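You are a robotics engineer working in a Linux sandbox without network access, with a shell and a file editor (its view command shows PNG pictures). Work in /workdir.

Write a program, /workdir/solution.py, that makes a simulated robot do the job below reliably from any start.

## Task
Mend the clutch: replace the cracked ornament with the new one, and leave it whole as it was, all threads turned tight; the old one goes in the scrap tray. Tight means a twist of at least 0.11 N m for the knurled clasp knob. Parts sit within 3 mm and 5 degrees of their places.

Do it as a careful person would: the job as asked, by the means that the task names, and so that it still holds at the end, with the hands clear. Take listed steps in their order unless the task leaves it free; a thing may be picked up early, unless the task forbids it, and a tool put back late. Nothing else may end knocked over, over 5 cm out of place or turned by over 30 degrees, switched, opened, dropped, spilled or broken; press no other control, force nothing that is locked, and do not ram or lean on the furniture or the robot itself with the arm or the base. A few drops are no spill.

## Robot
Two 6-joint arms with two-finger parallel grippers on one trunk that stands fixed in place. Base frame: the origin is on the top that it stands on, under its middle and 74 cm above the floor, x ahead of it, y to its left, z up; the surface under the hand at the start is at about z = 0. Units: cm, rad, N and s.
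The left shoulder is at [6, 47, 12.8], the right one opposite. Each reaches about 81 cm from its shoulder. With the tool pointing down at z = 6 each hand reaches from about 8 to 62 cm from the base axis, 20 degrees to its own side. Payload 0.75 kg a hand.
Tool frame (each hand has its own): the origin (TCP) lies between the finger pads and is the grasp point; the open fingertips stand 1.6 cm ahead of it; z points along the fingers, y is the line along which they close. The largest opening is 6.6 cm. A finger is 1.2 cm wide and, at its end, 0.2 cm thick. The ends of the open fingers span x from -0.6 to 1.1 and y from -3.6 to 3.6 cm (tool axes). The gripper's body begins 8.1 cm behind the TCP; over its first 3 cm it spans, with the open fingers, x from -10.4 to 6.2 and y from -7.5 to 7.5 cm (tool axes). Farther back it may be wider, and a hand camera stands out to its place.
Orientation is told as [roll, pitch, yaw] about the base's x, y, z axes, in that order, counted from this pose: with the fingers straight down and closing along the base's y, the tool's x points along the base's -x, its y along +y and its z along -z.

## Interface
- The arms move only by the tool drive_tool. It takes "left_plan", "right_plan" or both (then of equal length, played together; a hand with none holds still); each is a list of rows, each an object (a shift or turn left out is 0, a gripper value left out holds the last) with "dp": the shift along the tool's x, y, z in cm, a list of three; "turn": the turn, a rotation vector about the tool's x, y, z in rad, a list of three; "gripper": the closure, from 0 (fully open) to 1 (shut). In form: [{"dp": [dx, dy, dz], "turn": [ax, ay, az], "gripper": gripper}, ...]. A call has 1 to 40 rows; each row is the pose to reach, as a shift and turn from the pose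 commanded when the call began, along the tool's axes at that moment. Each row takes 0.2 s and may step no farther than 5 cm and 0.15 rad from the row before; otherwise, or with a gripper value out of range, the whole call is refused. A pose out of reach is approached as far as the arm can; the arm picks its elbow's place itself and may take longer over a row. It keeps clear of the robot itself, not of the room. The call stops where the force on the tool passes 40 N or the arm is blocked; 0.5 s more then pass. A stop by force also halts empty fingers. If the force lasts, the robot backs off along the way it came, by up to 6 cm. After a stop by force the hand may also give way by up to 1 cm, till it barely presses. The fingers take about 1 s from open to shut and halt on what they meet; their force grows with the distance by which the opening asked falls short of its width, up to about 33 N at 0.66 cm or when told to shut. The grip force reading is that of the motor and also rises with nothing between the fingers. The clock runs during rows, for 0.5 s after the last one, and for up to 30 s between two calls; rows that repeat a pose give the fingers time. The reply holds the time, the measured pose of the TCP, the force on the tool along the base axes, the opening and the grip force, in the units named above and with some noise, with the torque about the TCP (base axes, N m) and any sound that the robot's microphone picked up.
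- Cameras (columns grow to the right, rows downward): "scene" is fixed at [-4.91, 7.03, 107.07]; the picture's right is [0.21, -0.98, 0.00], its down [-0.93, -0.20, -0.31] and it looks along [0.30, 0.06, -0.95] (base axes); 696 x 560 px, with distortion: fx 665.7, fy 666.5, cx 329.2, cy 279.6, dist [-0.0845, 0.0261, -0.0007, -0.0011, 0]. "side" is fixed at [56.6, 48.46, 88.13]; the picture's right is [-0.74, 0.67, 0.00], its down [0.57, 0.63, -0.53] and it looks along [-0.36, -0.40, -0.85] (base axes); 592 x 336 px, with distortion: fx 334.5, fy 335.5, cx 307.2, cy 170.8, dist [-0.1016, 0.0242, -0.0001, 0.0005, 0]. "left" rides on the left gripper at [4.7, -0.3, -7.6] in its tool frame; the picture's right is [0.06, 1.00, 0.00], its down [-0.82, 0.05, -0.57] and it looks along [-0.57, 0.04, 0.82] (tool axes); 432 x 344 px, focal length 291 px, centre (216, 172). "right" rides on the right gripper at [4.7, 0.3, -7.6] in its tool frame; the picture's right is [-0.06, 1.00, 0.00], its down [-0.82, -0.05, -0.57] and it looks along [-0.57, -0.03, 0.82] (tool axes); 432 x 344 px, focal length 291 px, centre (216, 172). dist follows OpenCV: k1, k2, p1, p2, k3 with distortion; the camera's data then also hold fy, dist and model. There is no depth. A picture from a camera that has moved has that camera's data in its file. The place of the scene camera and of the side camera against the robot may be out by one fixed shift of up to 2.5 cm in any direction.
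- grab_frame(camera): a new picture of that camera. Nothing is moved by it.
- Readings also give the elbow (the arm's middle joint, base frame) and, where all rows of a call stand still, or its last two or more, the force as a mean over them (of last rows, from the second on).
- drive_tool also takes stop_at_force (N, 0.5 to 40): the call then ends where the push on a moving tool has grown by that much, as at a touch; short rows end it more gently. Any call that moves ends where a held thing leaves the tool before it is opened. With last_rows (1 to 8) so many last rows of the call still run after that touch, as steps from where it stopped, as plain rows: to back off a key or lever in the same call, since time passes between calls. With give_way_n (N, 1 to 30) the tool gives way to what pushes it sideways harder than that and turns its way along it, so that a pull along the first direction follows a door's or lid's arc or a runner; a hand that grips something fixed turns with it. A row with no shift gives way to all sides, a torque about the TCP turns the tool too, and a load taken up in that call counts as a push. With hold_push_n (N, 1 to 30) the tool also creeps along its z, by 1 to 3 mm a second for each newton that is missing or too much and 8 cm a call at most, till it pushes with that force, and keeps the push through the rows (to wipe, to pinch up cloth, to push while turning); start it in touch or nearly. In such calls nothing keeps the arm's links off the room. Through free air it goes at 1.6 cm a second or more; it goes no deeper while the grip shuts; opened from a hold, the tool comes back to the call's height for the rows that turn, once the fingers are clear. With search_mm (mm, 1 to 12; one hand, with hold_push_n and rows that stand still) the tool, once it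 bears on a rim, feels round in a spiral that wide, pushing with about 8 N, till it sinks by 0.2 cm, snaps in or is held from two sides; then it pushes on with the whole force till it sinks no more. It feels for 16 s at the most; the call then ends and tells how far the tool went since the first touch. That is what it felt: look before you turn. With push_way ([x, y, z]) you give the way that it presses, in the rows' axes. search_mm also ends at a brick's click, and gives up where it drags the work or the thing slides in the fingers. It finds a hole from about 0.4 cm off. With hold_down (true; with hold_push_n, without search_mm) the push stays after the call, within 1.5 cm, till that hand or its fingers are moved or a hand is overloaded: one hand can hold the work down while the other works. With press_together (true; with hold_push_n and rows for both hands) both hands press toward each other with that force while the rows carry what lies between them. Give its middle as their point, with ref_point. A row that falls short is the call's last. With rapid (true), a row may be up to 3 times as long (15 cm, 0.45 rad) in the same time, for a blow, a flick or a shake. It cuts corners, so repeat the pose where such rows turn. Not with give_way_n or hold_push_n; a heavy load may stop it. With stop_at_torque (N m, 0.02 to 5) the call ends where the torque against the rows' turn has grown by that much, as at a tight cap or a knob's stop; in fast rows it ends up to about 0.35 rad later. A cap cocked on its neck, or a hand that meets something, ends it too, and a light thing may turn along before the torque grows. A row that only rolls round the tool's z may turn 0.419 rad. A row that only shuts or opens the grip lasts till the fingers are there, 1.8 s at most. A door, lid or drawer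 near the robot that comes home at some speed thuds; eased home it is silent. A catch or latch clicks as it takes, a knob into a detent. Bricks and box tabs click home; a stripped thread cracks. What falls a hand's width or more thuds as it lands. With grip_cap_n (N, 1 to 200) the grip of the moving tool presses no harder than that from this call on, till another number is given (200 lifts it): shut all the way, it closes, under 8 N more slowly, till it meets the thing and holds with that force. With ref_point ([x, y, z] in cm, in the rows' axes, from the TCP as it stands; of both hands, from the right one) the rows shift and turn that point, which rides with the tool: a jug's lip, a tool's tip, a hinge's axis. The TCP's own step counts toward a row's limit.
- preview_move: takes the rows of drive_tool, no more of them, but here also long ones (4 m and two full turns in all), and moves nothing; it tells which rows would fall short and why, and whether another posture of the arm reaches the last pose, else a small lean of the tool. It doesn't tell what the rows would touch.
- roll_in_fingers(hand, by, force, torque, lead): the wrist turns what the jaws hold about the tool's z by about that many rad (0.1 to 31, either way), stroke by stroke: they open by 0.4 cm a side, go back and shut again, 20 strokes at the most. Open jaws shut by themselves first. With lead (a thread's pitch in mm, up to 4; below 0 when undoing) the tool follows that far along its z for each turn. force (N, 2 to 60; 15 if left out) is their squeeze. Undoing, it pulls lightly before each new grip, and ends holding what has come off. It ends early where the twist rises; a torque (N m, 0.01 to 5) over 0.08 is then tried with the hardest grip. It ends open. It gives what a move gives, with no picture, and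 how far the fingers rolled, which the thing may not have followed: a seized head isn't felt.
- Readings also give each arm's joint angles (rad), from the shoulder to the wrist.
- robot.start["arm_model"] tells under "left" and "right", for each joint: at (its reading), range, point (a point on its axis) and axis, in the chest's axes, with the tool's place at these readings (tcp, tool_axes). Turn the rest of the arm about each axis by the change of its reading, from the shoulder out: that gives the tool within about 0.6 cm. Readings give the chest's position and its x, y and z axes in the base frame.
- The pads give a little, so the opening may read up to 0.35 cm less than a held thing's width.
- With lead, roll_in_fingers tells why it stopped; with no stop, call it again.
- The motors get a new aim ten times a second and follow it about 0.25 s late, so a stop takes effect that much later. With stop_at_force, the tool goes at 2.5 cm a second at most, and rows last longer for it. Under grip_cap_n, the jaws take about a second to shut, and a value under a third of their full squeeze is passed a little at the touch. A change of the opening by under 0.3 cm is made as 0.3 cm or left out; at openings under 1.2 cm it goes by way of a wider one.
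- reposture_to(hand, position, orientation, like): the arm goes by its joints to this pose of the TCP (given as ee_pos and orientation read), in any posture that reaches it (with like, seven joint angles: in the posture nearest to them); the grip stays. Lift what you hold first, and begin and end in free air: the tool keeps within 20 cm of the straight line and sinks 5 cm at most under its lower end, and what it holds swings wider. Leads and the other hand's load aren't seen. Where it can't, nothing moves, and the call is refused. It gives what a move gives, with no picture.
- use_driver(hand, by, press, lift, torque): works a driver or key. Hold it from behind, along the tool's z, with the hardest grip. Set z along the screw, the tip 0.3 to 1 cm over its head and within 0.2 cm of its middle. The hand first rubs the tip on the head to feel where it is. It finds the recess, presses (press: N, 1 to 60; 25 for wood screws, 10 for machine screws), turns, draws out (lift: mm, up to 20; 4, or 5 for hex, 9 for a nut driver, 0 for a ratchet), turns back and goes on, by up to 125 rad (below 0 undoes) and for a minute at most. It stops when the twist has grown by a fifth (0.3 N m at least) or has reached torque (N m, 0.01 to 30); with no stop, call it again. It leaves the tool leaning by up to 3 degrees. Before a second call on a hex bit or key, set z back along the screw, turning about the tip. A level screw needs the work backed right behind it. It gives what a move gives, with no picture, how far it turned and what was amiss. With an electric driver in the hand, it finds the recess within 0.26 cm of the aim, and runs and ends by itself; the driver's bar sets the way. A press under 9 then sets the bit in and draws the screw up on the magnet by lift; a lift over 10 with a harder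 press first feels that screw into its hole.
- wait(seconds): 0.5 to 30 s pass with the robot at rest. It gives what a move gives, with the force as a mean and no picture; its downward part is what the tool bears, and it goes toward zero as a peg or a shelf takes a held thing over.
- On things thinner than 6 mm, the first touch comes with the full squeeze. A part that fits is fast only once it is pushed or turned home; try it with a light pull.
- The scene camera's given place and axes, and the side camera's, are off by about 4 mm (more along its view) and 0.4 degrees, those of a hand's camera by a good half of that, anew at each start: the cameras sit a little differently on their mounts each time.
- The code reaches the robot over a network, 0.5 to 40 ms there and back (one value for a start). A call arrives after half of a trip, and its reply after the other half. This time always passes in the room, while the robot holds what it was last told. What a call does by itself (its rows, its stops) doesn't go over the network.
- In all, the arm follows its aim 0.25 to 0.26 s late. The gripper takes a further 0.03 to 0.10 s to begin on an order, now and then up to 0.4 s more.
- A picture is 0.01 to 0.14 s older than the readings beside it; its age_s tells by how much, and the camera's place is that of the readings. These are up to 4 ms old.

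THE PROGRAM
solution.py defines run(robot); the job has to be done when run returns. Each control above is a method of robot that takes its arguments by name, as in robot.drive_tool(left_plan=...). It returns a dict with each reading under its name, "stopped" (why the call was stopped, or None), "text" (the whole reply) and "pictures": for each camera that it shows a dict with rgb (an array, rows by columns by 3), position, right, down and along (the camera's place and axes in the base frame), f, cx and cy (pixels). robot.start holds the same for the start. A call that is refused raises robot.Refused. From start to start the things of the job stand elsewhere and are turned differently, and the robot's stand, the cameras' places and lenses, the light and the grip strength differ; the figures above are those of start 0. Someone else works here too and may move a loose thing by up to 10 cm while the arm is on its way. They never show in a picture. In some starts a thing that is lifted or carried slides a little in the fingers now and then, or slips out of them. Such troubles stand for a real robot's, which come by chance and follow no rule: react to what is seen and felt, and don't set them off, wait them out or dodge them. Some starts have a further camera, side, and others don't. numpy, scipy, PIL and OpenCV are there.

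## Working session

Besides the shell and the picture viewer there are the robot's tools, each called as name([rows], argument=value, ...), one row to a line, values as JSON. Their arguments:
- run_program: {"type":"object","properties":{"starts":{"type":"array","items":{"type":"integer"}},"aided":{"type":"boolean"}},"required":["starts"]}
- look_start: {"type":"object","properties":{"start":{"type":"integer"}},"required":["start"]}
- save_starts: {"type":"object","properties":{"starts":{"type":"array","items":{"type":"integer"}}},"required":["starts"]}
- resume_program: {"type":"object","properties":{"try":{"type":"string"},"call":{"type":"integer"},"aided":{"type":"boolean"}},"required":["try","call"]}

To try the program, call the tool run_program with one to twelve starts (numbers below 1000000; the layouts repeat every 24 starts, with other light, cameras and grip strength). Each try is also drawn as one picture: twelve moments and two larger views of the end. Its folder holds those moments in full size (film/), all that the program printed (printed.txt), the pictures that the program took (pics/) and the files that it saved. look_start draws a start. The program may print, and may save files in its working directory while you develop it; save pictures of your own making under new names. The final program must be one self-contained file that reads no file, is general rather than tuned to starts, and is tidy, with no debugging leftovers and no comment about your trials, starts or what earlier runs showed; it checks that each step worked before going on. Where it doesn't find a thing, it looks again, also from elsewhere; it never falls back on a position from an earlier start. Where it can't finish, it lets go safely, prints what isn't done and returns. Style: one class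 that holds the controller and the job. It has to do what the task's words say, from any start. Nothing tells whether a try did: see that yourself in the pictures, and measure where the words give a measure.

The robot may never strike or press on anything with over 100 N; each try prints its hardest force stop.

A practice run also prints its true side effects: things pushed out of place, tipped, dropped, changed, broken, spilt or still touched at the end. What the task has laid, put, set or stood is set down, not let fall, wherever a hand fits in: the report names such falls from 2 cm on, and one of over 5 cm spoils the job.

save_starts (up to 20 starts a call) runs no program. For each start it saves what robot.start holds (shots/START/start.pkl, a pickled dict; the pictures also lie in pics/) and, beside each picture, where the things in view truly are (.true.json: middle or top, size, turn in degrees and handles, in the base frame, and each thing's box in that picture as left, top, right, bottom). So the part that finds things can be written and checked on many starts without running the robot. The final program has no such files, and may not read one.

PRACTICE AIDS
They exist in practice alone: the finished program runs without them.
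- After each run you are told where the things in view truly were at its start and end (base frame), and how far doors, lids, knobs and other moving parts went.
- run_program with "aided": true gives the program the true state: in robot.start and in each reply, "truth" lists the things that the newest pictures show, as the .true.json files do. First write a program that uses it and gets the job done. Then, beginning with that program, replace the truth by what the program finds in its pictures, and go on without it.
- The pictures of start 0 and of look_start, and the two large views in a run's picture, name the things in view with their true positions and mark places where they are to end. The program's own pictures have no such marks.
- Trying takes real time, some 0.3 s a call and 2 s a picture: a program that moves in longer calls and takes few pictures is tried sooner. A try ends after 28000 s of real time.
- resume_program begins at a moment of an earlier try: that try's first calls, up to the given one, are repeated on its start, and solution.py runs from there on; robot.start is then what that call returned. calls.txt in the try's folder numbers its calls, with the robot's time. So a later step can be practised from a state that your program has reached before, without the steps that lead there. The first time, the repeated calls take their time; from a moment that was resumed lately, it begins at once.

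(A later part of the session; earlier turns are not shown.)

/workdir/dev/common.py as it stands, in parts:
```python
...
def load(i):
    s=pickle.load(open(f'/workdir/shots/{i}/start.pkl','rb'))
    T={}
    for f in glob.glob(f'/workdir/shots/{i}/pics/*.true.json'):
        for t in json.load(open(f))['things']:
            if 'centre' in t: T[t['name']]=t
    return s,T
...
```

```bash
cd /workdir; cat runs/010_start0/printed.txt | cut -c1-260; cat dev/stones3.py; cat dev/stones2.py
```

```text
    [1-1 t1] travel(left,T[28.   45.12 28.  ]z[ 0. -0.]) -> None
  [1-1 t1] park(left) -> None
    [2-2 t2] travel(right,T[ 28.   -45.12  28.  ]z[ 0. -0.]) -> None
  [2-2 t2] park(right) -> None
    [5-5 t2] map_table() -> None
  [3-5 t2] survey() -> ..
  [7-6 t2] find_tray({cell=0.15}) -> T[29.05 31.65  0.4 ]z[0. 0.]
    [7-6 t2] park(right) -> None
        [9-9 t7] travel(left,T[14.99 18.79 25.21]z[ 0. -0.]) -> None
      [9-9 t7] face(left,[17.8  11.55 12.1 ],24,0) -> None
      [10-10 t7] first_sight(left,..) -> True hits 115 share 0.97 clutch T[18.77  9.25 12.22]z[-0. -0.] sd [0.45 0.69 0.36]
        [11-11 t11] travel(left,T[13.79 10.77 21.01]z[ 0. -0.]) -> None
      [11-11 t11] face(left,[18.77  9.25 12.22],19,1.00) -> None
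      [12-12 t11] watch_clutch(left) -> True hits 166 share 0.96 clutch T[18.3   9.88 12.6 ]z[-0.1 -0.1] sd [0.24 0.43 0.32]
        [13-13 t15] travel(left,T[20.97 14.35 21.4 ]z[-0. -0.]) -> None
      [13-13 t15] face(left,[18.3   9.88 12.6 ],19,-1.00) -> None
      [14-14 t15] watch_clutch(left) -> True hits 119 share 0.84 clutch T[18.   10.02 12.71]z[-0.1 -0.1] sd [0.16 0.39 0.29]
    [7-14 t15] calibrate(left) -> None dq [-0.48 -0.7  -0.21  2.73  2.73 -3.91] floor 0.61
  [7-14 t15] use(left) -> None
      [16-17 t20] travel(left,T[17.99 10.   19.66]z[-0.  0.]) -> None
      [18-18 t20] watch_clutch(left) -> True hits 85 share 0.89 clutch T[18.    9.9  12.78]z[-1.2 -0.8] sd [0.15 0.38 0.3 ]
      [19-27 t27] settle(left,T[17.91  9.85 17.72]z[-0.  0.]) -> None miss [-0.01 -0.02  0.17] [-0.41 -0.03  0.11]
      [28-28 t27] watch_clutch(left) -> True hits 77 share 0.93 clutch T[17.96  9.88 12.67]z[-1.3 -0.9] sd [0.15 0.37 0.28]
      [29-46 t40] slide(left,[0,0,0.85],T[17.89  9.83 15.77]z[-1.3 -0.9],0) -> 0.05
    [15-46 t40] reach_stud(left,knob,-3.86,0,0.10) -> None
    [47-47 t41] grasp(left,knob) -> None rel [-0.02 -0.06  2.9 ] tilt 0.1 TRUE [0. 0. 3.] tilt 0 yaw -90.0 cl [19.0, 10.0, 8.0] 0 open 2.4 F [0.4, -3.0, 6.9] M [0.33, -0.03, -0.05]
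    [48-48 t45] spin(left,-5.20) -> True rel [0.04 0.03 2.92] tilt 2.4 TRUE [0.  0.  3.1] tilt 0 yaw -154.0 cl [19.1, 10.0, 8.0] 0 open 2.4 F [0.3, -1.3, 6.0] M [0.16, 0.04, -0.08]
    [50-50 t49] spin(left,5.20) -> True open 3.6 F [-0.5, -2.2, 1.3] M [0.11, -0.04, 0.07]
    [51-51 t50] grasp(left,knob) -> None rel [-0.07 -0.04  2.76] tilt 0.0 TRUE [0. 0. 3.] tilt 0 yaw -154.0 cl [19.0, 10.0, 8.0] 0 open 2.3 F [0.7, -3.1, 2.0] M [0.04, -0.01, 0.07]
    [52-52 t53] spin(left,-5.20) -> True rel [-0.01  0.15  2.77] tilt 2.1 TRUE [0.1 0.  3.1] tilt 0 yaw 145.0 cl [19.0, 10.1, 8.0] 0 open 2.23 F [-0.4, -0.2, -0.2] M [-0.04, -0.05, -0.1]
    [54-54 t58] spin(left,5.20) -> True open 3.63 F [-1.3, 1.1, 0.2] M [-0.1, 0.0, 0.06]
    [55-55 t58] grasp(left,knob) -> None rel [-0.12  0.1   2.7 ] tilt 0.4 TRUE [0.  0.  3.1] tilt 0 yaw 144.0 cl [19.0, 10.1, 8.0] 0 open 2.38 F [-0.7, 0.4, 0.0] M [0.05, -0.03, 0.05]
    [56-56 t62] spin(left,-5.20) -> True rel [0.04 0.16 2.69] tilt 2.0 TRUE [0.1 0.  3.2] tilt 0 yaw 81.0 cl [19.0, 10.1, 8.0] 0 open 2.38 F [-0.7, 0.8, 1.3] M [0.06, -0.1, -0.02]
    [58-58 t66] spin(left,5.20) -> True open 3.69 F [0.1, 1.8, -0.1] M [0.03, 0.0, 0.09]
    [59-59 t67] grasp(left,knob) -> None rel [-0.06  0.06  2.7 ] tilt 0.3 TRUE [0.  0.  3.2] tilt 0 yaw 79.0 cl [19.0, 10.1, 8.0] 0 open 2.28 F [-0.8, 0.5, 0.9] M [0.04, -0.03, 0.05]
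    [60-60 t70] spin(left,-5.20) -> True rel [-0.01  0.05  2.75] tilt 2.2 TRUE [0.1 0.  3.3] tilt 1 yaw 11.0 cl [19.0, 10.1, 8.0] 1 open 2.23 F [0.2, -2.6, 0.5] M [0.15, -0.07, -0.1]
    [62-62 t75] spin(left,5.20) -> True open 3.63 F [-1.2, 3.2, -0.4] M [-0.08, -0.09, 0.04]
    [63-63 t76] grasp(left,knob) -> None rel [-0.16  0.09  2.7 ] tilt 0.4 TRUE [0.  0.  3.2] tilt 0 yaw 11.0 cl [18.9, 10.1, 8.0] 0 open 2.36 F [-1.1, 2.1, 0.0] M [0.03, -0.03, 0.01]
    [64-64 t79] spin(left,-5.20) -> True rel [0.02 0.21 2.77] tilt 2.0 TRUE [0.1 0.  3.3] tilt 0 yaw -51.0 cl [19.0, 10.1, 8.0] 0 open 2.36 F [-0.8, 1.3, 2.5] M [0.04, -0.2, -0.07]
    [66-66 t83] spin(left,5.20) -> True open 3.67 F [-1.6, 2.7, -0.3] M [0.11, -0.02, 0.1]
    [67-67 t84] grasp(left,knob) -> None rel [-0.11  0.08  2.7 ] tilt 0.4 TRUE [0.  0.  3.3] tilt 0 yaw -54.0 cl [19.0, 10.1, 8.0] 0 open 2.3 F [-2.2, 3.8, 0.0] M [-0.11, -0.04, 0.11]
    [68-68 t88] spin(left,-5.20) -> True rel [0.06 0.07 2.75] tilt 2.2 TRUE [0.1 0.  3.4] tilt 1 yaw -123.0 cl [19.0, 10.1, 8.0] 1 open 2.24 F [-0.8, 0.3, 0.1] M [0.01, -0.06, -0.08]
    [70-70 t92] spin(left,5.20) -> True open 3.64 F [-0.7, 1.2, 1.1] M [0.08, 0.0, 0.05]
    [71-71 t93] grasp(left,knob) -> None rel [-0.03 -0.02  2.7 ] tilt 0.1 TRUE [0.  0.  3.4] tilt 0 yaw -121.0 cl [19.0, 10.1, 8.0] 0 open 2.32 F [0.6, -2.9, 4.5] M [0.1, 0.01, 0.08]
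    [72-72 t96] spin(left,-5.20) -> True rel [0.05 0.03 2.83] tilt 2.5 TRUE [0.1 0.  3.5] tilt 1 yaw 180.0 cl [19.0, 10.1, 8.0] 1 open 2.28 F [0.5, -1.0, 1.5] M [0.03, -0.02, -0.08]
    [74-74 t101] spin(left,5.20) -> True open 3.69 F [-0.9, 3.4, -0.8] M [0.0, -0.01, 0.07]
    [75-75 t102] grasp(left,knob) -> None rel [-0.09  0.13  2.61] tilt 0.4 TRUE [0.  0.  3.4] tilt 0 yaw 177.0 cl [19.0, 10.1, 8.0] 0 open 2.35 F [-1.6, 3.6, 0.7] M [-0.08, -0.03, 0.09]
    [76-76 t105] spin(left,-5.20) -> True rel [0.   0.26 2.71] tilt 1.9 TRUE [0.  0.  3.5] tilt 1 yaw 114.0 cl [19.0, 10.1, 8.0] 0 open 2.35 F [-1.5, 3.6, -0.3] M [-0.12, -0.09, -0.08]
    [77-117 t135] slide(left,[-0.11  0.06  0.9 ],T[17.96  9.88 12.67]z[-1.3 -0.9],5.20) -> 5.19 rel [-0.1  -0.05  5.19] tilt 1.6 TRUE [-0.1 -0.3  6. ] tilt 1 yaw 113.0 cl [19.0, 10.1, 8.0] 0
    [119-118 t135] watch_held(left,..) -> True hits 49 share 0.91 held T[0.06 0.   0.15]z[-1.2  0.1] rel [-0.08 -0.23  5.93] tilt 2.7 TRUE [-0.1 -0.3  6. ] tilt 1 yaw 113.0 cl [19.0, 10.1, 8.0] 0
    [119-118 t135] watch_clutch(left,..,True) -> True hits 45 share 0.92 clutch T[17.95 10.04 12.66]z[-0.7 -0.5] sd [0.16 0.37 0.28] rel [-0.08 -0.4   5.94] tilt 2.1 TRUE [-0.1 -0.3  6. ] tilt 1 yaw 113.0 cl [19.0, 10.1, 8.0] 0
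    [119-118 t135] free_spot(left) -> [ 6.4  12.9   1.61]
    [119-118 t135] plan(knob,[[ 6.4  12.9   1.61]],[left],[0]) -> {merit=2.00 arm=left lean=0 yaws=[-2.76]}
      [119-123 t148] travel(left,T[ 6.34 12.88  3.76]z[-0. -0.]) -> None
      [124-126 t150] settle(left,T[ 6.34 12.88  3.76]z[-0. -0.],0.25) -> None miss [-0.13  0.02 -0.07] [-0.08 -0.03  0.29]
      [127-134 t156] slide(left,[0.06 0.   0.15],T[ 6.4  12.9   1.61]z[0. 0.],-1,0.30,0.40) -> 0.15 TRUE [7.1, 13.0, 1.3] tilt 1
    [119-136 t158] put_down(left,[ 6.4  12.9   1.61],-2.76,0) -> None
  [15-136 t158] take_knob_off(left) -> None
    [137-136 t158] plan(cracked ornament,[[17.93 10.04 13.66],[29.25 30.12  1.4 ]],[left,right]) -> {merit=0.82 arm=left lean=0 yaws=[-0.06,-0.63]}
      [137-136 t158] park(right) -> None
    [137-136 t158] use(left) -> None
      [138-141 t170] travel(left,T[18.09 10.   17.61]z[ 0. -0.]) -> None
      [142-142 t170] watch_clutch(left) -> True hits 147 share 0.94 clutch T[17.94 10.   12.63]z[ 0.1 -0.2] sd [0.17 0.38 0.28]
      [143-144 t171] settle(left,T[18.14  9.98 15.58]z[ 0. -0.]) -> None miss [ 0.03 -0.02 -0.1 ] [ 0.17  0.07 -0.09]
      [145-145 t171] watch_clutch(left) -> True hits 97 share 0.92 clutch T[17.87  9.94 12.62]z[ 0.3 -0.1] sd [0.17 0.38 0.26]
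      [146-156 t179] slide(left,[0.20,0,0.95],T[17.88  9.93 13.62]z[ 0.3 -0.1],0) -> -0.31
    [137-156 t179] reach_stud(left,cracked ornament,-0.06,0) -> None
    [157-157 t181] grasp(left,cracked ornament) -> None rel [-0.05 -0.08  1.06] tilt 0.1 TRUE [-0.1 -0.1  1. ] tilt 0 yaw -90.0 cl [19.0, 10.1, 8.0] 0 open 3.64 F [-1.2, 4.2, -0.3] M [-0.07, -0.05, 0.05]
    [158-184 t201] slide(left,[ 0.23 -0.01  0.64],T[17.87  9.94 12.62]z[ 0.3 -0.1],4.60,0.06) -> 4.60 rel [ 0.05 -0.01  4.6 ] tilt 0.8 TRUE [0.1 0.  4.5] tilt 1 yaw -89.0 cl [19.0, 10.1, 8.0] 0
    [185-185 t201] watch_clutch(left) -> True hits 97 share 0.95 clutch T[17.88  9.94 12.61]z[ 0.1 -0.2] sd [0.17 0.38 0.26] rel [ 0.04 -0.01  4.61] tilt 0.8 TRUE [0.1 0.  4.5] tilt 1 yaw -89.0 cl [19.0, 10.1, 8.0] 0
      [186-188 t206] travel(left,T[22.77 34.4  13.5 ]z[ 0. -0.]) -> None
    [186-188 t206] face(left,[29.25 30.12  0.4 ],24) -> None
    [190-189 t206] find_tray({cell=0.20}) -> T[29.85 29.12  1.01]z[0. 0.]
    [190-189 t206] plan(cracked ornament,[[29.85 29.12  2.01]],[left],[0]) -> {merit=2.20 arm=left lean=0 yaws=[-0.64]}
      [190-192 t211] travel(left,T[30.05 28.99  4.65]z[ 0. -0.]) -> None
      [193-195 t214] settle(left,T[30.05 28.99  4.65]z[ 0. -0.],0.25) -> None miss [-0.08  0.15 -0.07] [0.04 0.75 0.29]
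      [196-205 t221] slide(left,[ 0.23 -0.01  0.64],T[29.85 29.12  2.01]z[0. 0.],-1,0.30,0.40) -> -0.11 TRUE [31.0, 29.3, 1.4] tilt 0
    [190-207 t224] put_down(left,[29.85 29.12  2.01],-0.64,0) -> None
  [137-207 t224] scrap_old_ornament() -> None
      [208-209 t227] travel(left,T[28.   45.12 28.  ]z[ 0. -0.]) -> None
    [208-209 t227] park(left) -> None
    [210-209 t227] park(right) -> None
    [210-210 t227] find(new ornament) -> [35.84 -7.71  1.  ]
    [211-210 t227] plan(new ornament,[[35.84 -7.71  1.  ],[17.88  9.94 13.61]],[left,right]) -> {merit=0.24 arm=left lean=0.30 yaws=[-1.07,-0.06]}
      [211-210 t227] park(right) -> None
    [211-210 t227] use(left) -> None
        [212-213 t236] travel(left,T[32.02 -1.23  9.32]z[  5.5 -10. ]) -> None
      [212-213 t236] face(left,[35.84 -7.71  1.  ],20) -> None
      [214-214 t236] spot(left,new ornament,[35.84 -7.71  1.  ]) -> [35.52 -8.15  1.73] hits 83 share 0.86
      [215-214 t236] plan(new ornament,[[35.52 -8.15  1.73]],[left],[0.30]) -> {merit=1.87 arm=left lean=0.30 yaws=[-1.08]}
      [215-217 t241] travel(left,T[35.48 -8.07  5.69]z[  8.  -14.9]) -> None
      [218-226 t248] settle(left,T[35.48 -8.07  5.69]z[  8.  -14.9]) -> None miss [-0.05  0.16 -0.34] [-0.3   0.57 -0.18]
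      [227-227 t248] spot(left,new ornament,[35.52 -8.15  1.73]) -> [35.51 -8.23  1.72] hits 75 share 0.78
      [228-232 t252] settle(left,T[35.47 -8.15  3.69]z[  8.  -14.9]) -> None miss [-0.02 -0.02 -0.12] [0.16 0.17 0.36]
      [233-244 t260] slide(left,[0.20,0,0.95],T[35.51 -8.23  1.72]z[0. 0.],0,0.05,0.40) -> 0.14
      [245-245 t262] grasp(left,new ornament) -> None TRUE [36.8, -8.3, 1.2] tilt 0 open 3.51 F [-3.4, 5.6, -0.3] M [-0.1, -0.05, 0.08]
      [247-247 t263] watch_held(left) -> True hits 62 share 0.75 held T[0.18 0.02 1.15]z[-16.3   0.4] TRUE [36.7, -8.0, 2.7] tilt 1
    [211-247 t263] pick_up(left,new ornament,[35.84 -7.71  1.  ],0.30) -> None
      [248-250 t270] travel(left,T[17.74  9.9  19.27]z[16.2 -0.5]) -> None
      [252-251 t270] watch_held(left,..) -> True hits 59 share 0.71 held T[0.21 0.02 1.12]z[-14.9   0.6] rel [ 0.16 -0.02  6.09] tilt 2.1 TRUE [0.4 0.  6. ] tilt 1 yaw 31.0 cl [19.0, 10.1, 8.0] 0
      [252-251 t270] watch_clutch(left,..,True) -> True hits 120 share 0.99 clutch T[17.93  9.95 12.57]z[ 0.7 -0. ] sd [0.17 0.37 0.26] rel [ 0.11 -0.03  6.12] tilt 2.5 TRUE [0.4 0.  6. ] tilt 1 yaw 31.0 cl [19.0, 10.1, 8.0] 0
      [252-253 t272] settle(left,T[17.93  9.92 18.91]z[14.1 -0.3]) -> None miss [-0.02  0.06  0.  ] [0.03 0.12 0.11]
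      [255-254 t272] watch_held(left,..) -> True hits 56 share 0.67 held T[0.23 0.02 1.08]z[-15.8   1. ] rel [0.02 0.06 5.24] tilt 1.2 TRUE [0.3 0.  5.1] tilt 3 yaw 30.0 cl [19.0, 10.1, 8.0] 0
      [255-254 t272] watch_clutch(left,..,False) -> True hits 142 share 0.99 clutch T[18.   10.04 12.53]z[ 0.6 -0.1] sd [0.17 0.37 0.25] rel [ 0.   -0.    5.28] tilt 1.3 TRUE [0.3 0.  5.1] tilt 3 yaw 30.0 cl [19.0, 10.1, 8.0] 0
      [255-269 t283] slide(left,[0.5  0.01 2.04],T[18.   10.04 12.53]z[ 0.6 -0.1],3.05) -> 2.98 rel [-0.02 -0.05  3.98] tilt 1.5 TRUE [0.4 0.  3.7] tilt 4 yaw 30.0 cl [19.0, 10.1, 8.0] 0
      [271-270 t283] watch_held(left,..) -> True hits 59 share 0.71 held T[0.22 0.03 1.09]z[-15.5   0.7] rel [-0.02 -0.05  3.97] tilt 1.3 TRUE [0.4 0.  3.7] tilt 4 yaw 30.0 cl [19.0, 10.1, 8.0] 0
      [271-270 t283] watch_clutch(left,..,False) -> True hits 133 share 0.93 clutch T[17.93  9.95 12.53]z[0.7 0. ] sd [0.17 0.37 0.25] rel [0.07 0.05 3.92] tilt 1.2 TRUE [0.4 0.  3.7] tilt 4 yaw 30.0 cl [19.0, 10.1, 8.0] 0
      [279-294 t300] slide(left,[0.5  0.01 2.06],T[17.93  9.95 12.53]z[0.7 0. ],-1) -> 2.32 rel [ 0.1  -0.02  3.32] tilt 1.0 TRUE [ 0.4 -0.1  3.1] tilt 34 yaw 34.0 cl [19.0, 10.1, 8.0] 0
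      [296-295 t300] watch_held(left,..) -> False hits 14 share 0.17 held T[0.22 0.03 1.09]z[-15.5   0.7] rel [ 0.1  -0.02  3.32] tilt 1.0 TRUE [ 0.4 -0.1  3.1] tilt 34 yaw 34.0 cl [19.0, 10.1, 8.0] 0
      [296-295 t300] watch_clutch(left,..,True) -> True hits 123 share 0.88 clutch T[17.96 10.   12.49]z[0.6 0. ] sd [0.17 0.37 0.25] rel [ 0.07 -0.08  3.35] tilt 1.1 TRUE [ 0.4 -0.1  3.1] tilt 34 yaw 34.0 cl [19.0, 10.1, 8.0] 0
    [248-295 t300] offer(left,-0.06,0.30,2.45) -> False
  [208-295 t300] fit_new_ornament() -> RAISED
[1-295 t300] mend() -> RAISED
Traceback (most recent call last):
  File "solution.py", line 1018, in run
    job = ClutchMender(spy); (experiment if 'experiment' in globals() else ClutchMender.mend)(job)
                             ~~~~~~~~~~~~~~~~~~~~~~~~~~~~~~~~~~~~~~~~~~~~~~~~~~~~~~~~~~~~~~~~^^^^^
  File "solution.py", line 993, in w
    out = fn(self, *a, **k); return out
  File "solution.py", line 948, in mend
    self.fit_new_ornament()
    ~~~~~~~~~~~~~~~~~~~~~^^
  File "solution.py", line 993, in w
    out = fn(self, *a, **k); return out
  File "solution.py", line 926, in fit_new_ornament
    raise RuntimeError('the ornament does not go onto the stud')
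RuntimeError: the ornament does not go onto the stud
Traceback (most recent call last):
  File "solution.py", line 1018, in run
    job = ClutchMender(spy); (experiment if 'experiment' in globals() else ClutchMender.mend)(job)
                             ~~~~~~~~~~~~~~~~~~~~~~~~~~~~~~~~~~~~~~~~~~~~~~~~~~~~~~~~~~~~~~~~^^^^^
  File "solution.py", line 993, in w
    out = fn(self, *a, **k); return out
  File "solution.py", line 948, in mend
    self.fit_new_ornament()
    ~~~~~~~~~~~~~~~~~~~~~^^
  File "solution.py", line 993, in w
    out = fn(self, *a, **k); return out
  File "solution.py", line 926, in fit_new_ornament
    raise RuntimeError('the ornament does not go onto the stud')
RuntimeError: the ornament does not go onto the stud

real 266 cpu 11 sim 300.2
from lg import *
from scipy.optimize import least_squares
from scipy.ndimage import maximum_filter
exec(open('stones.py').read().split('def blobs')[1].split('A=[]')[0].join(['def blobs','']))
az=np.radians(np.arange(12)*30)
def stones(par):
    P=np.array([(a*np.cos(t),a*np.sin(t),b) for a,b in zip(par[:5],par[5:]) for t in az]); el=np.repeat(np.radians([-20,0,20,38,52]),12)
    return P,np.c_[np.cos(el)*np.tile(np.cos(az),5),np.cos(el)*np.tile(np.sin(az),5),np.sin(el)]
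par=np.array([1.85,1.92,1.865,1.662,1.409,-.55,-0.206,0.126,0.441,0.699])
W=[]
ORNAMENT_PROFILE=[(.8,-1),(1.4,-.85),(1.7,-.68),(1.83,-.5),(1.87,-.21),(1.81,.13),(1.62,.43),(1.37,.68),(.95,.88),(.4,1.)]
st,F=frames('010_start0'); j=ClutchMender(Fake(st))
for f in F:
    if f.n in (227,247,251,254,270,295):
        arm=f.before; j.reading=f.read
        g=inv(j.tool(arm))@pose((35.5,-8.2,1.7)) if f.n==227 else arm.held
        if f.n==295: g=pose((0,0,0))@g; g=pose(g[:3,3],(0,.58,0))@pose(-g[:3,3])@g
        W.append(dict(p=f.p,fr=inv(arm.mount)@g))
for k,(t,c,p) in enumerate(pics(rlog('007_start0'))):
    if k in (22,23,24,25,26,27):
        r,g,b=channels(p); m=(g>1.5*r+10); n_,lab,stt,_=cv2.connectedComponentsWithStats(m.astype(np.uint8)); v,u=np.nonzero(lab==1+stt[1:,4].argmax()); w=np.ptp(u)
        if w<60: continue
        z=3.7*291/w; fr=inv(camera_pose(p)); fr[:3,3]=np.array([(u.mean()-215.5)/291,(v.mean()-171.5)/291,1])*z; W.append(dict(p=p,fr=fr))
orn=SimpleNamespace(profile=ORNAMENT_PROFILE,hole=.33)
for w in W:
    p=w['p']; r,g,b=channels(p); w['im']=im=((g+b)/2-r)/6
    f=fit_edges(p,im,lambda e:part_edges(orn,e),lambda x:nudged(w['fr'],x),spread(.5,.1),(12,8,4,2)); w['fr']=nudged(w['fr'],f.x)
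    P,N=stones(par); w['B']=blobs(p,None,291/norm(w['fr'][:3,3]))
    def vis(fr): e=inv(fr)[:3,3]-P; return (e*N).sum(1)/norm(e,axis=1)>.3
    def sc(fr): u=project(p,apply(fr,P[vis(fr)])); return np.minimum(norm(u[:,None]-w['B'],axis=2).min(1),6).mean()
    w['fr']=min([pose((0,dy,dz))@w['fr']@pose(turn=(0,0,a)) for a in np.radians(np.arange(0,30,1)) for dy in (-.1,-.05,0,.05,.1) for dz in (-.3,0,.3)],key=sc); print(round(sc(w['fr']),2),end=' ')
for it,wd in enumerate((4,3,3,2,1.5,1.2)):
    O=[]; P,N=stones(par)
    for k,w in enumerate(W):
        e=inv(w['fr'])[:3,3]-P; u=project(w['p'],apply(w['fr'],P))
        for i in np.nonzero((e*N).sum(1)/norm(e,axis=1)>.3)[0]:
            d=norm(w['B']-u[i],axis=1)
            if d.min()<wd: O.append((k,i,w['B'][d.argmin()]))
    K=np.array([o[0] for o in O]); I=np.array([o[1] for o in O]); Q=np.array([o[2] for o in O])
    def res(x):
        P=stones(x[:10])[0]; return np.concatenate([(project(w['p'],apply(nudged(w['fr'],x[10+6*k:16+6*k]),P[I[K==k]]))-Q[K==k]).ravel() for k,w in enumerate(W)]+[(x[[3,8]]-[1.662,.441])*1000,(x[:10]-par)*(30 if it<2 else 1),x[10:]*3])
    s=least_squares(res,np.r_[par,np.zeros(6*len(W))],loss='soft_l1',f_scale=.4); par=s.x[:10]
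    for k,w in enumerate(W): w['fr']=nudged(w['fr'],s.x[10+6*k:16+6*k])
    print(par,np.median(abs(s.fun[:2*len(O)])),np.bincount(K),np.bincount(I//12))
ims=[over(w['p'],apply(w['fr'],np.r_[stones(par)[0],[(.33*np.cos(t),.33*np.sin(t),1) for t in az]]),r=65,s=3.5) for w in W]; save('g0.png',grid(ims,4))
# silhouette: support function of the profile by direction
S=[]
ang=np.linspace(0,2*np.pi,72,endpoint=False); ring=np.c_[np.cos(ang),np.sin(ang),0*ang]
for w in W:
    fr=w['fr']; eye=inv(fr)[:3,3]; o2=SimpleNamespace(profile=ORNAMENT_PROFILE,hole=0); E=part_edges(o2,eye); u=project(w['p'],apply(fr,E[:,0])); t=np.roll(u,1,0)-np.roll(u,-1,0); n=t[:,::-1]*(1,-1); n/=norm(n,axis=1)[:,None]; n*=np.sign(((u.mean(0)-u)*n).sum(1))[:,None]
    o=np.arange(-8,8.01,.1); A=sample(w['im'],u[:,None]+o[:,None]*n[:,None]); G=A[:,10:]-A[:,:-10]; k=G.argmax(1); ok=G.max(1)>3
    d=-o[k+5]*norm(eye)/291; el=np.degrees(np.arctan2(E[:,0,2],norm(E[:,0,:2],axis=1))); S+=list(zip(el[ok],d[ok]))
S=np.array(S)

for r,z in ORNAMENT_PROFILE:
    k=abs(S[:,0]-np.degrees(np.arctan2(z,r)))<3
    if k.sum()>3: print((r,z),k.sum(),np.quantile(S[k,1],[.25,.5,.75]))
pickle.dump(W,open('W.pkl','wb'))
from lg import *
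from scipy.optimize import least_squares
V=pickle.load(open('V3.pkl','rb'))
az=np.radians(np.arange(12)*30)
def stones(par):
    r,z=par[:5],par[5:10]
    P=np.array([(a*np.cos(t),a*np.sin(t),b) for a,b in zip(r,z) for t in az]); el=np.repeat(np.radians([-55,-30,0,30,55]),12)
    N=np.c_[np.cos(el)*np.tile(np.cos(az),5),np.cos(el)*np.tile(np.sin(az),5),np.sin(el)]; return P,N
par=np.r_[1.4,1.7,1.8,1.7,1.4,-.8,-.5,0,.5,.8]
for w in (3,2,1.5,1,1):
    O=[]
    for v in V:
        P,N=stones(par); e=v['eye']-P; e/=norm(e,axis=1)[:,None]; u=project(v['p'],apply(v['fr'],P))
        for i in np.nonzero((e*N).sum(1)>.3)[0]:
            d=norm(v['B']-u[i],axis=1)
            if d.min()<w: O.append((v,i,v['B'][d.argmin()]))
    def res(par):
        P=stones(par)[0]; return np.concatenate([project(v['p'],apply(v['fr'],P[i]))-q for v,i,q in O]+[(par[:2]-par[[4,3]]),(par[5:7]+par[[9,8]])])
    s=least_squares(res,par,loss='soft_l1',f_scale=.3); par=s.x; print(len(O),par,np.median(abs(s.fun)),np.bincount([i//12 for v,i,q in O]))
print(np.histogram([norm(v['eye']) for v in V]))
for name,sel in (('near',lambda v:norm(v['eye'])<15),('far',lambda v:norm(v['eye'])>=15)):
    O0=O; O=[o for o in O0 if sel(o[0])]; print(name,len(O),least_squares(res,par,loss='soft_l1',f_scale=.3).x); O=O0
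# knob profile
edges=[]
prof=np.array(KNOB_PROFILE)
def mk(v):
    R,zb,zt,r1,h,k=v
    return [(0.7,-1.),(R,zb),(R,zt)]+[(r1*np.cos(a)**k,zt+h*np.sin(a)) for a in np.linspace(0,1.56,10)]
v=np.array([1.225,-.7,.35,1.1,.6,1.]); part=SimpleNamespace(hole=0,profile=mk(v))
for it in range(4):
    O=[]
    for w in V:
        fr=w['fr']@pose((0,0,2)); eye=inv(fr)[:3,3]; r,g,b=channels(w['p']); im=40*(r-b)/(r+b+30); part.profile=mk(v)
        E=part_edges(part,eye); u=project(w['p'],apply(fr,E[:,0])); t=np.roll(u,1,0)-np.roll(u,-1,0); n=t[:,::-1]*(1,-1); n/=norm(n,axis=1)[:,None]; n*=np.sign(((u.mean(0)-u)*n).sum(1))[:,None]
        o=np.arange(-3,3.01,.1); S=sample(im,u[:,None]+o[:,None]*n[:,None]); G=S[:,10:]-S[:,:-10]; k=G.argmax(1); ok=(G.max(1)>2)&(k>0)&(k<50)&(u>3).all(1)
        O.append((w,fr,(u+o[k+5][:,None]*n)[ok],n[ok]))
    ang=np.linspace(0,2*np.pi,72,endpoint=False); ring=np.c_[np.cos(ang),np.sin(ang),0*ang]
    def res(v):
        P=np.concatenate([ring*a+(0,0,b) for a,b in mk(v)])
        return np.concatenate([(project(w['p'],apply(fr,P))@n.T).min(0)-(q*n).sum(1) for w,fr,q,n in O]+[(v-[1.225,-.7,.35,1.1,.6,1.])*3])
    s=least_squares(res,v,loss='soft_l1',f_scale=.3,diff_step=1e-3); v=s.x; print(v,np.median(abs(s.fun)),len(s.fun))
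print(np.round(np.degrees([np.arccos(w['eye'][2]/norm(w['eye'])) for w in V])))
```

View /workdir/dev/g0.png

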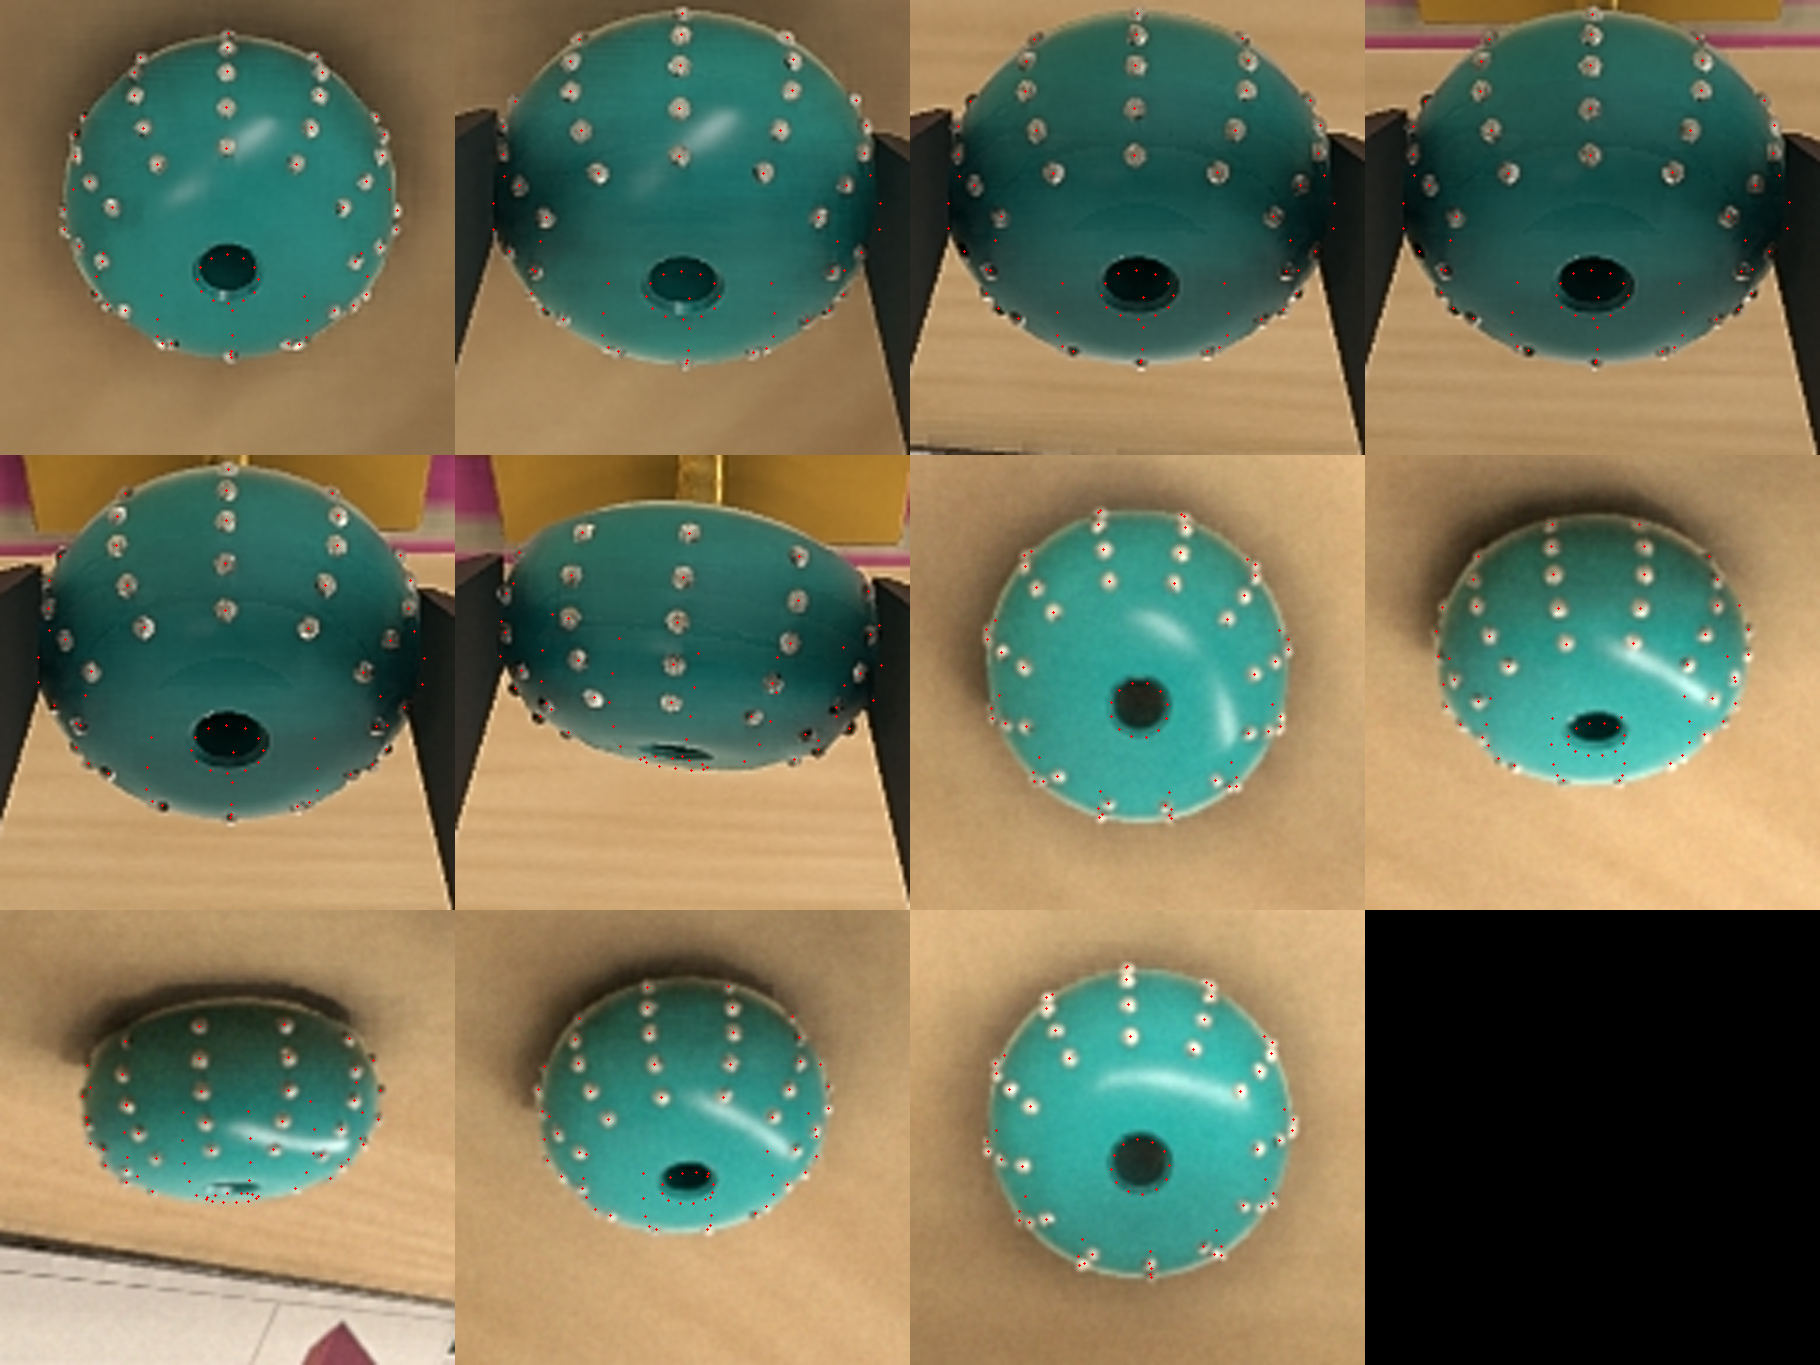

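View /workdir/start0/pics/000_scene.png

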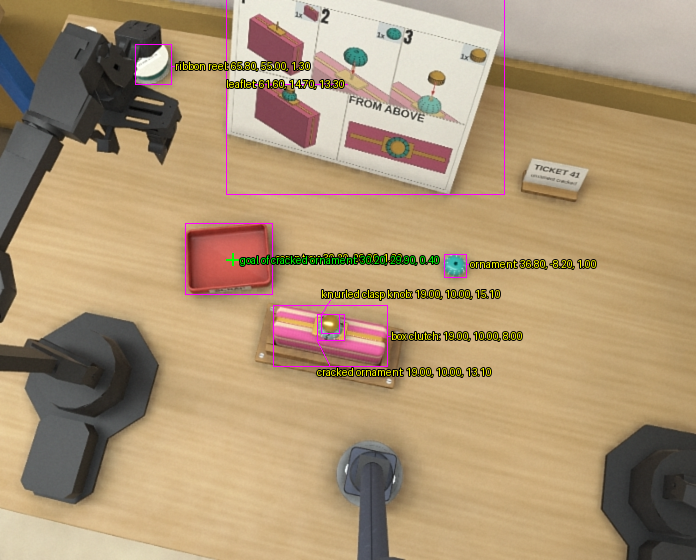

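```bash
cd /workdir; cat dev/stones.py | head -30; python3 - <<'E'
import json
for t in json.load(open('/workdir/shots/0/pics/000_scene.true.json'))['things']: print(t)
E
ls runs/010_start0 runs/010_start0/film; cat runs/010_start0/*.txt | tail -40 | cut -c1-300 | grep -v '^ ' | tail -20
```

```text
from lg import *
from scipy.ndimage import maximum_filter
from scipy.optimize import least_squares
V,g=pickle.load(open('V2.pkl','rb')); print(g)
def blobs(p,fr,scale):
    r,g_,b=channels(p); t=(g_+b)/2-r
    s=max(scale*0.075,.8); d=cv2.GaussianBlur(t,(0,0),s*1.8)-cv2.GaussianBlur(t,(0,0),s*.6)
    v,u=np.nonzero((d==maximum_filter(d,5))&(d>4)); k=(u>1)&(v>1)&(u<430)&(v<342); u,v=u[k],v[k]
    du=.5*(d[v,u-1]-d[v,u+1])/(d[v,u-1]+d[v,u+1]-2*d[v,u]); dv=.5*(d[v-1,u]-d[v+1,u])/(d[v-1,u]+d[v+1,u]-2*d[v,u])
    return np.c_[u+du,v+dv]
A=[]
for v in V:
    if v['run'].endswith('16') and v['cam']=='left': continue
    C=np.eye(4); C[:3,:3]=v['R']; C[:3,3]=v['c']-(0,0,13.1); v['fr']=inv(C); v['eye']=C[:3,3]; dist=norm(C[:3,3])
    v['B']=B=blobs(v['p'],v['fr'],291/dist)
    rays=np.c_[(B-[215.5,171.5])/291.3,np.ones(len(B))]@C[:3,:3].T; rays/=norm(rays,axis=1)[:,None]
    t=np.arange(dist-2.5,dist+1,.01); X=C[:3,3]+rays[:,None]*t[:,None]; rr=norm(X[...,:2],axis=-1)
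    ins=np.hypot(np.maximum(rr-.8,0),X[...,2])<1.03; k=ins.any(1); X=X[k,ins[k].argmax(1)]
    if dist<19: A+=[(np.degrees(np.arctan2(x[1],x[0]))%30,x[2],norm(x[:2])) for x in X]
A=np.array(A); print(np.histogram(A[:,0],15,(0,30))[0]); print(np.histogram(A[:,1],22,(-1.1,1.1))[0])
pickle.dump([v for v in V if 'B' in v],open('V3.pkl','wb'))
{'name': 'ornament', 'centre': [36.8, -8.2, 1.0], 'size': [3.8, 3.8, 2.0], 'yaw': -28.0, 'tilt': 0, 'foot_top_z': [0.0, 2.0], 'box': [444, 254, 466, 277]}
{'name': 'knurled clasp knob', 'centre': [19.0, 10.0, 15.1], 'size': [2.5, 2.5, 2.0], 'yaw': -90.0, 'tilt': 0, 'foot_top_z': [14.1, 16.0], 'box': [321, 314, 339, 333]}
{'name': 'cracked ornament', 'centre': [19.0, 10.0, 13.1], 'size': [3.8, 3.8, 2.0], 'yaw': -90.0, 'tilt': 0, 'foot_top_z': [12.1, 14.1], 'box': [317, 314, 344, 340]}
{'name': 'scrap tray', 'top': [30.2, 29.9, 0.4], 'size': [12.4, 9.4], 'yaw': -72.0}
{'name': 'scrap tray', 'centre': [30.2, 29.9, 1.3], 'size': [14.0, 11.0, 2.5], 'yaw': -72.0, 'tilt': 0, 'foot_top_z': [0.0, 2.5], 'box': [185, 223, 272, 294]}
{'name': 'box clutch', 'centre': [19.0, 10.0, 8.0], 'size': [17.0, 4.8, 13.6], 'yaw': -90.0, 'tilt': 0, 'foot_top_z': [1.2, 14.8], 'box': [273, 305, 387, 366]}
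{'name': 'leaflet', 'centre': [61.6, 14.7, 13.3], 'size': [42.0, 19.3, 26.5], 'yaw': -95.0, 'tilt': 0, 'foot_top_z': [0.0, 26.5], 'box': [226, -26, 504, 194]}
{'name': 'ribbon reel', 'centre': [65.8, 55.0, 1.3], 'size': [8.4, 8.4, 2.6], 'yaw': -40.0, 'tilt': 0, 'foot_top_z': [0.0, 2.6], 'box': [135, 44, 171, 84]}
runs/010_start0:
calls.txt
film
film.png
job.pkl
log.pkl
pics
printed.txt
solution.py

runs/010_start0/film:
00_0s.png
01_11s.png
02_26s.png
03_50s.png
04_76s.png
05_96s.png
06_119s.png
07_141s.png
08_177s.png
09_219s.png
10_255s.png
11_300s.png
[1-295 t300] mend() -> RAISED
Traceback (most recent call last):
RuntimeError: the ornament does not go onto the stud
Traceback (most recent call last):
RuntimeError: the ornament does not go onto the stud

real 266 cpu 11 sim 300.2
```

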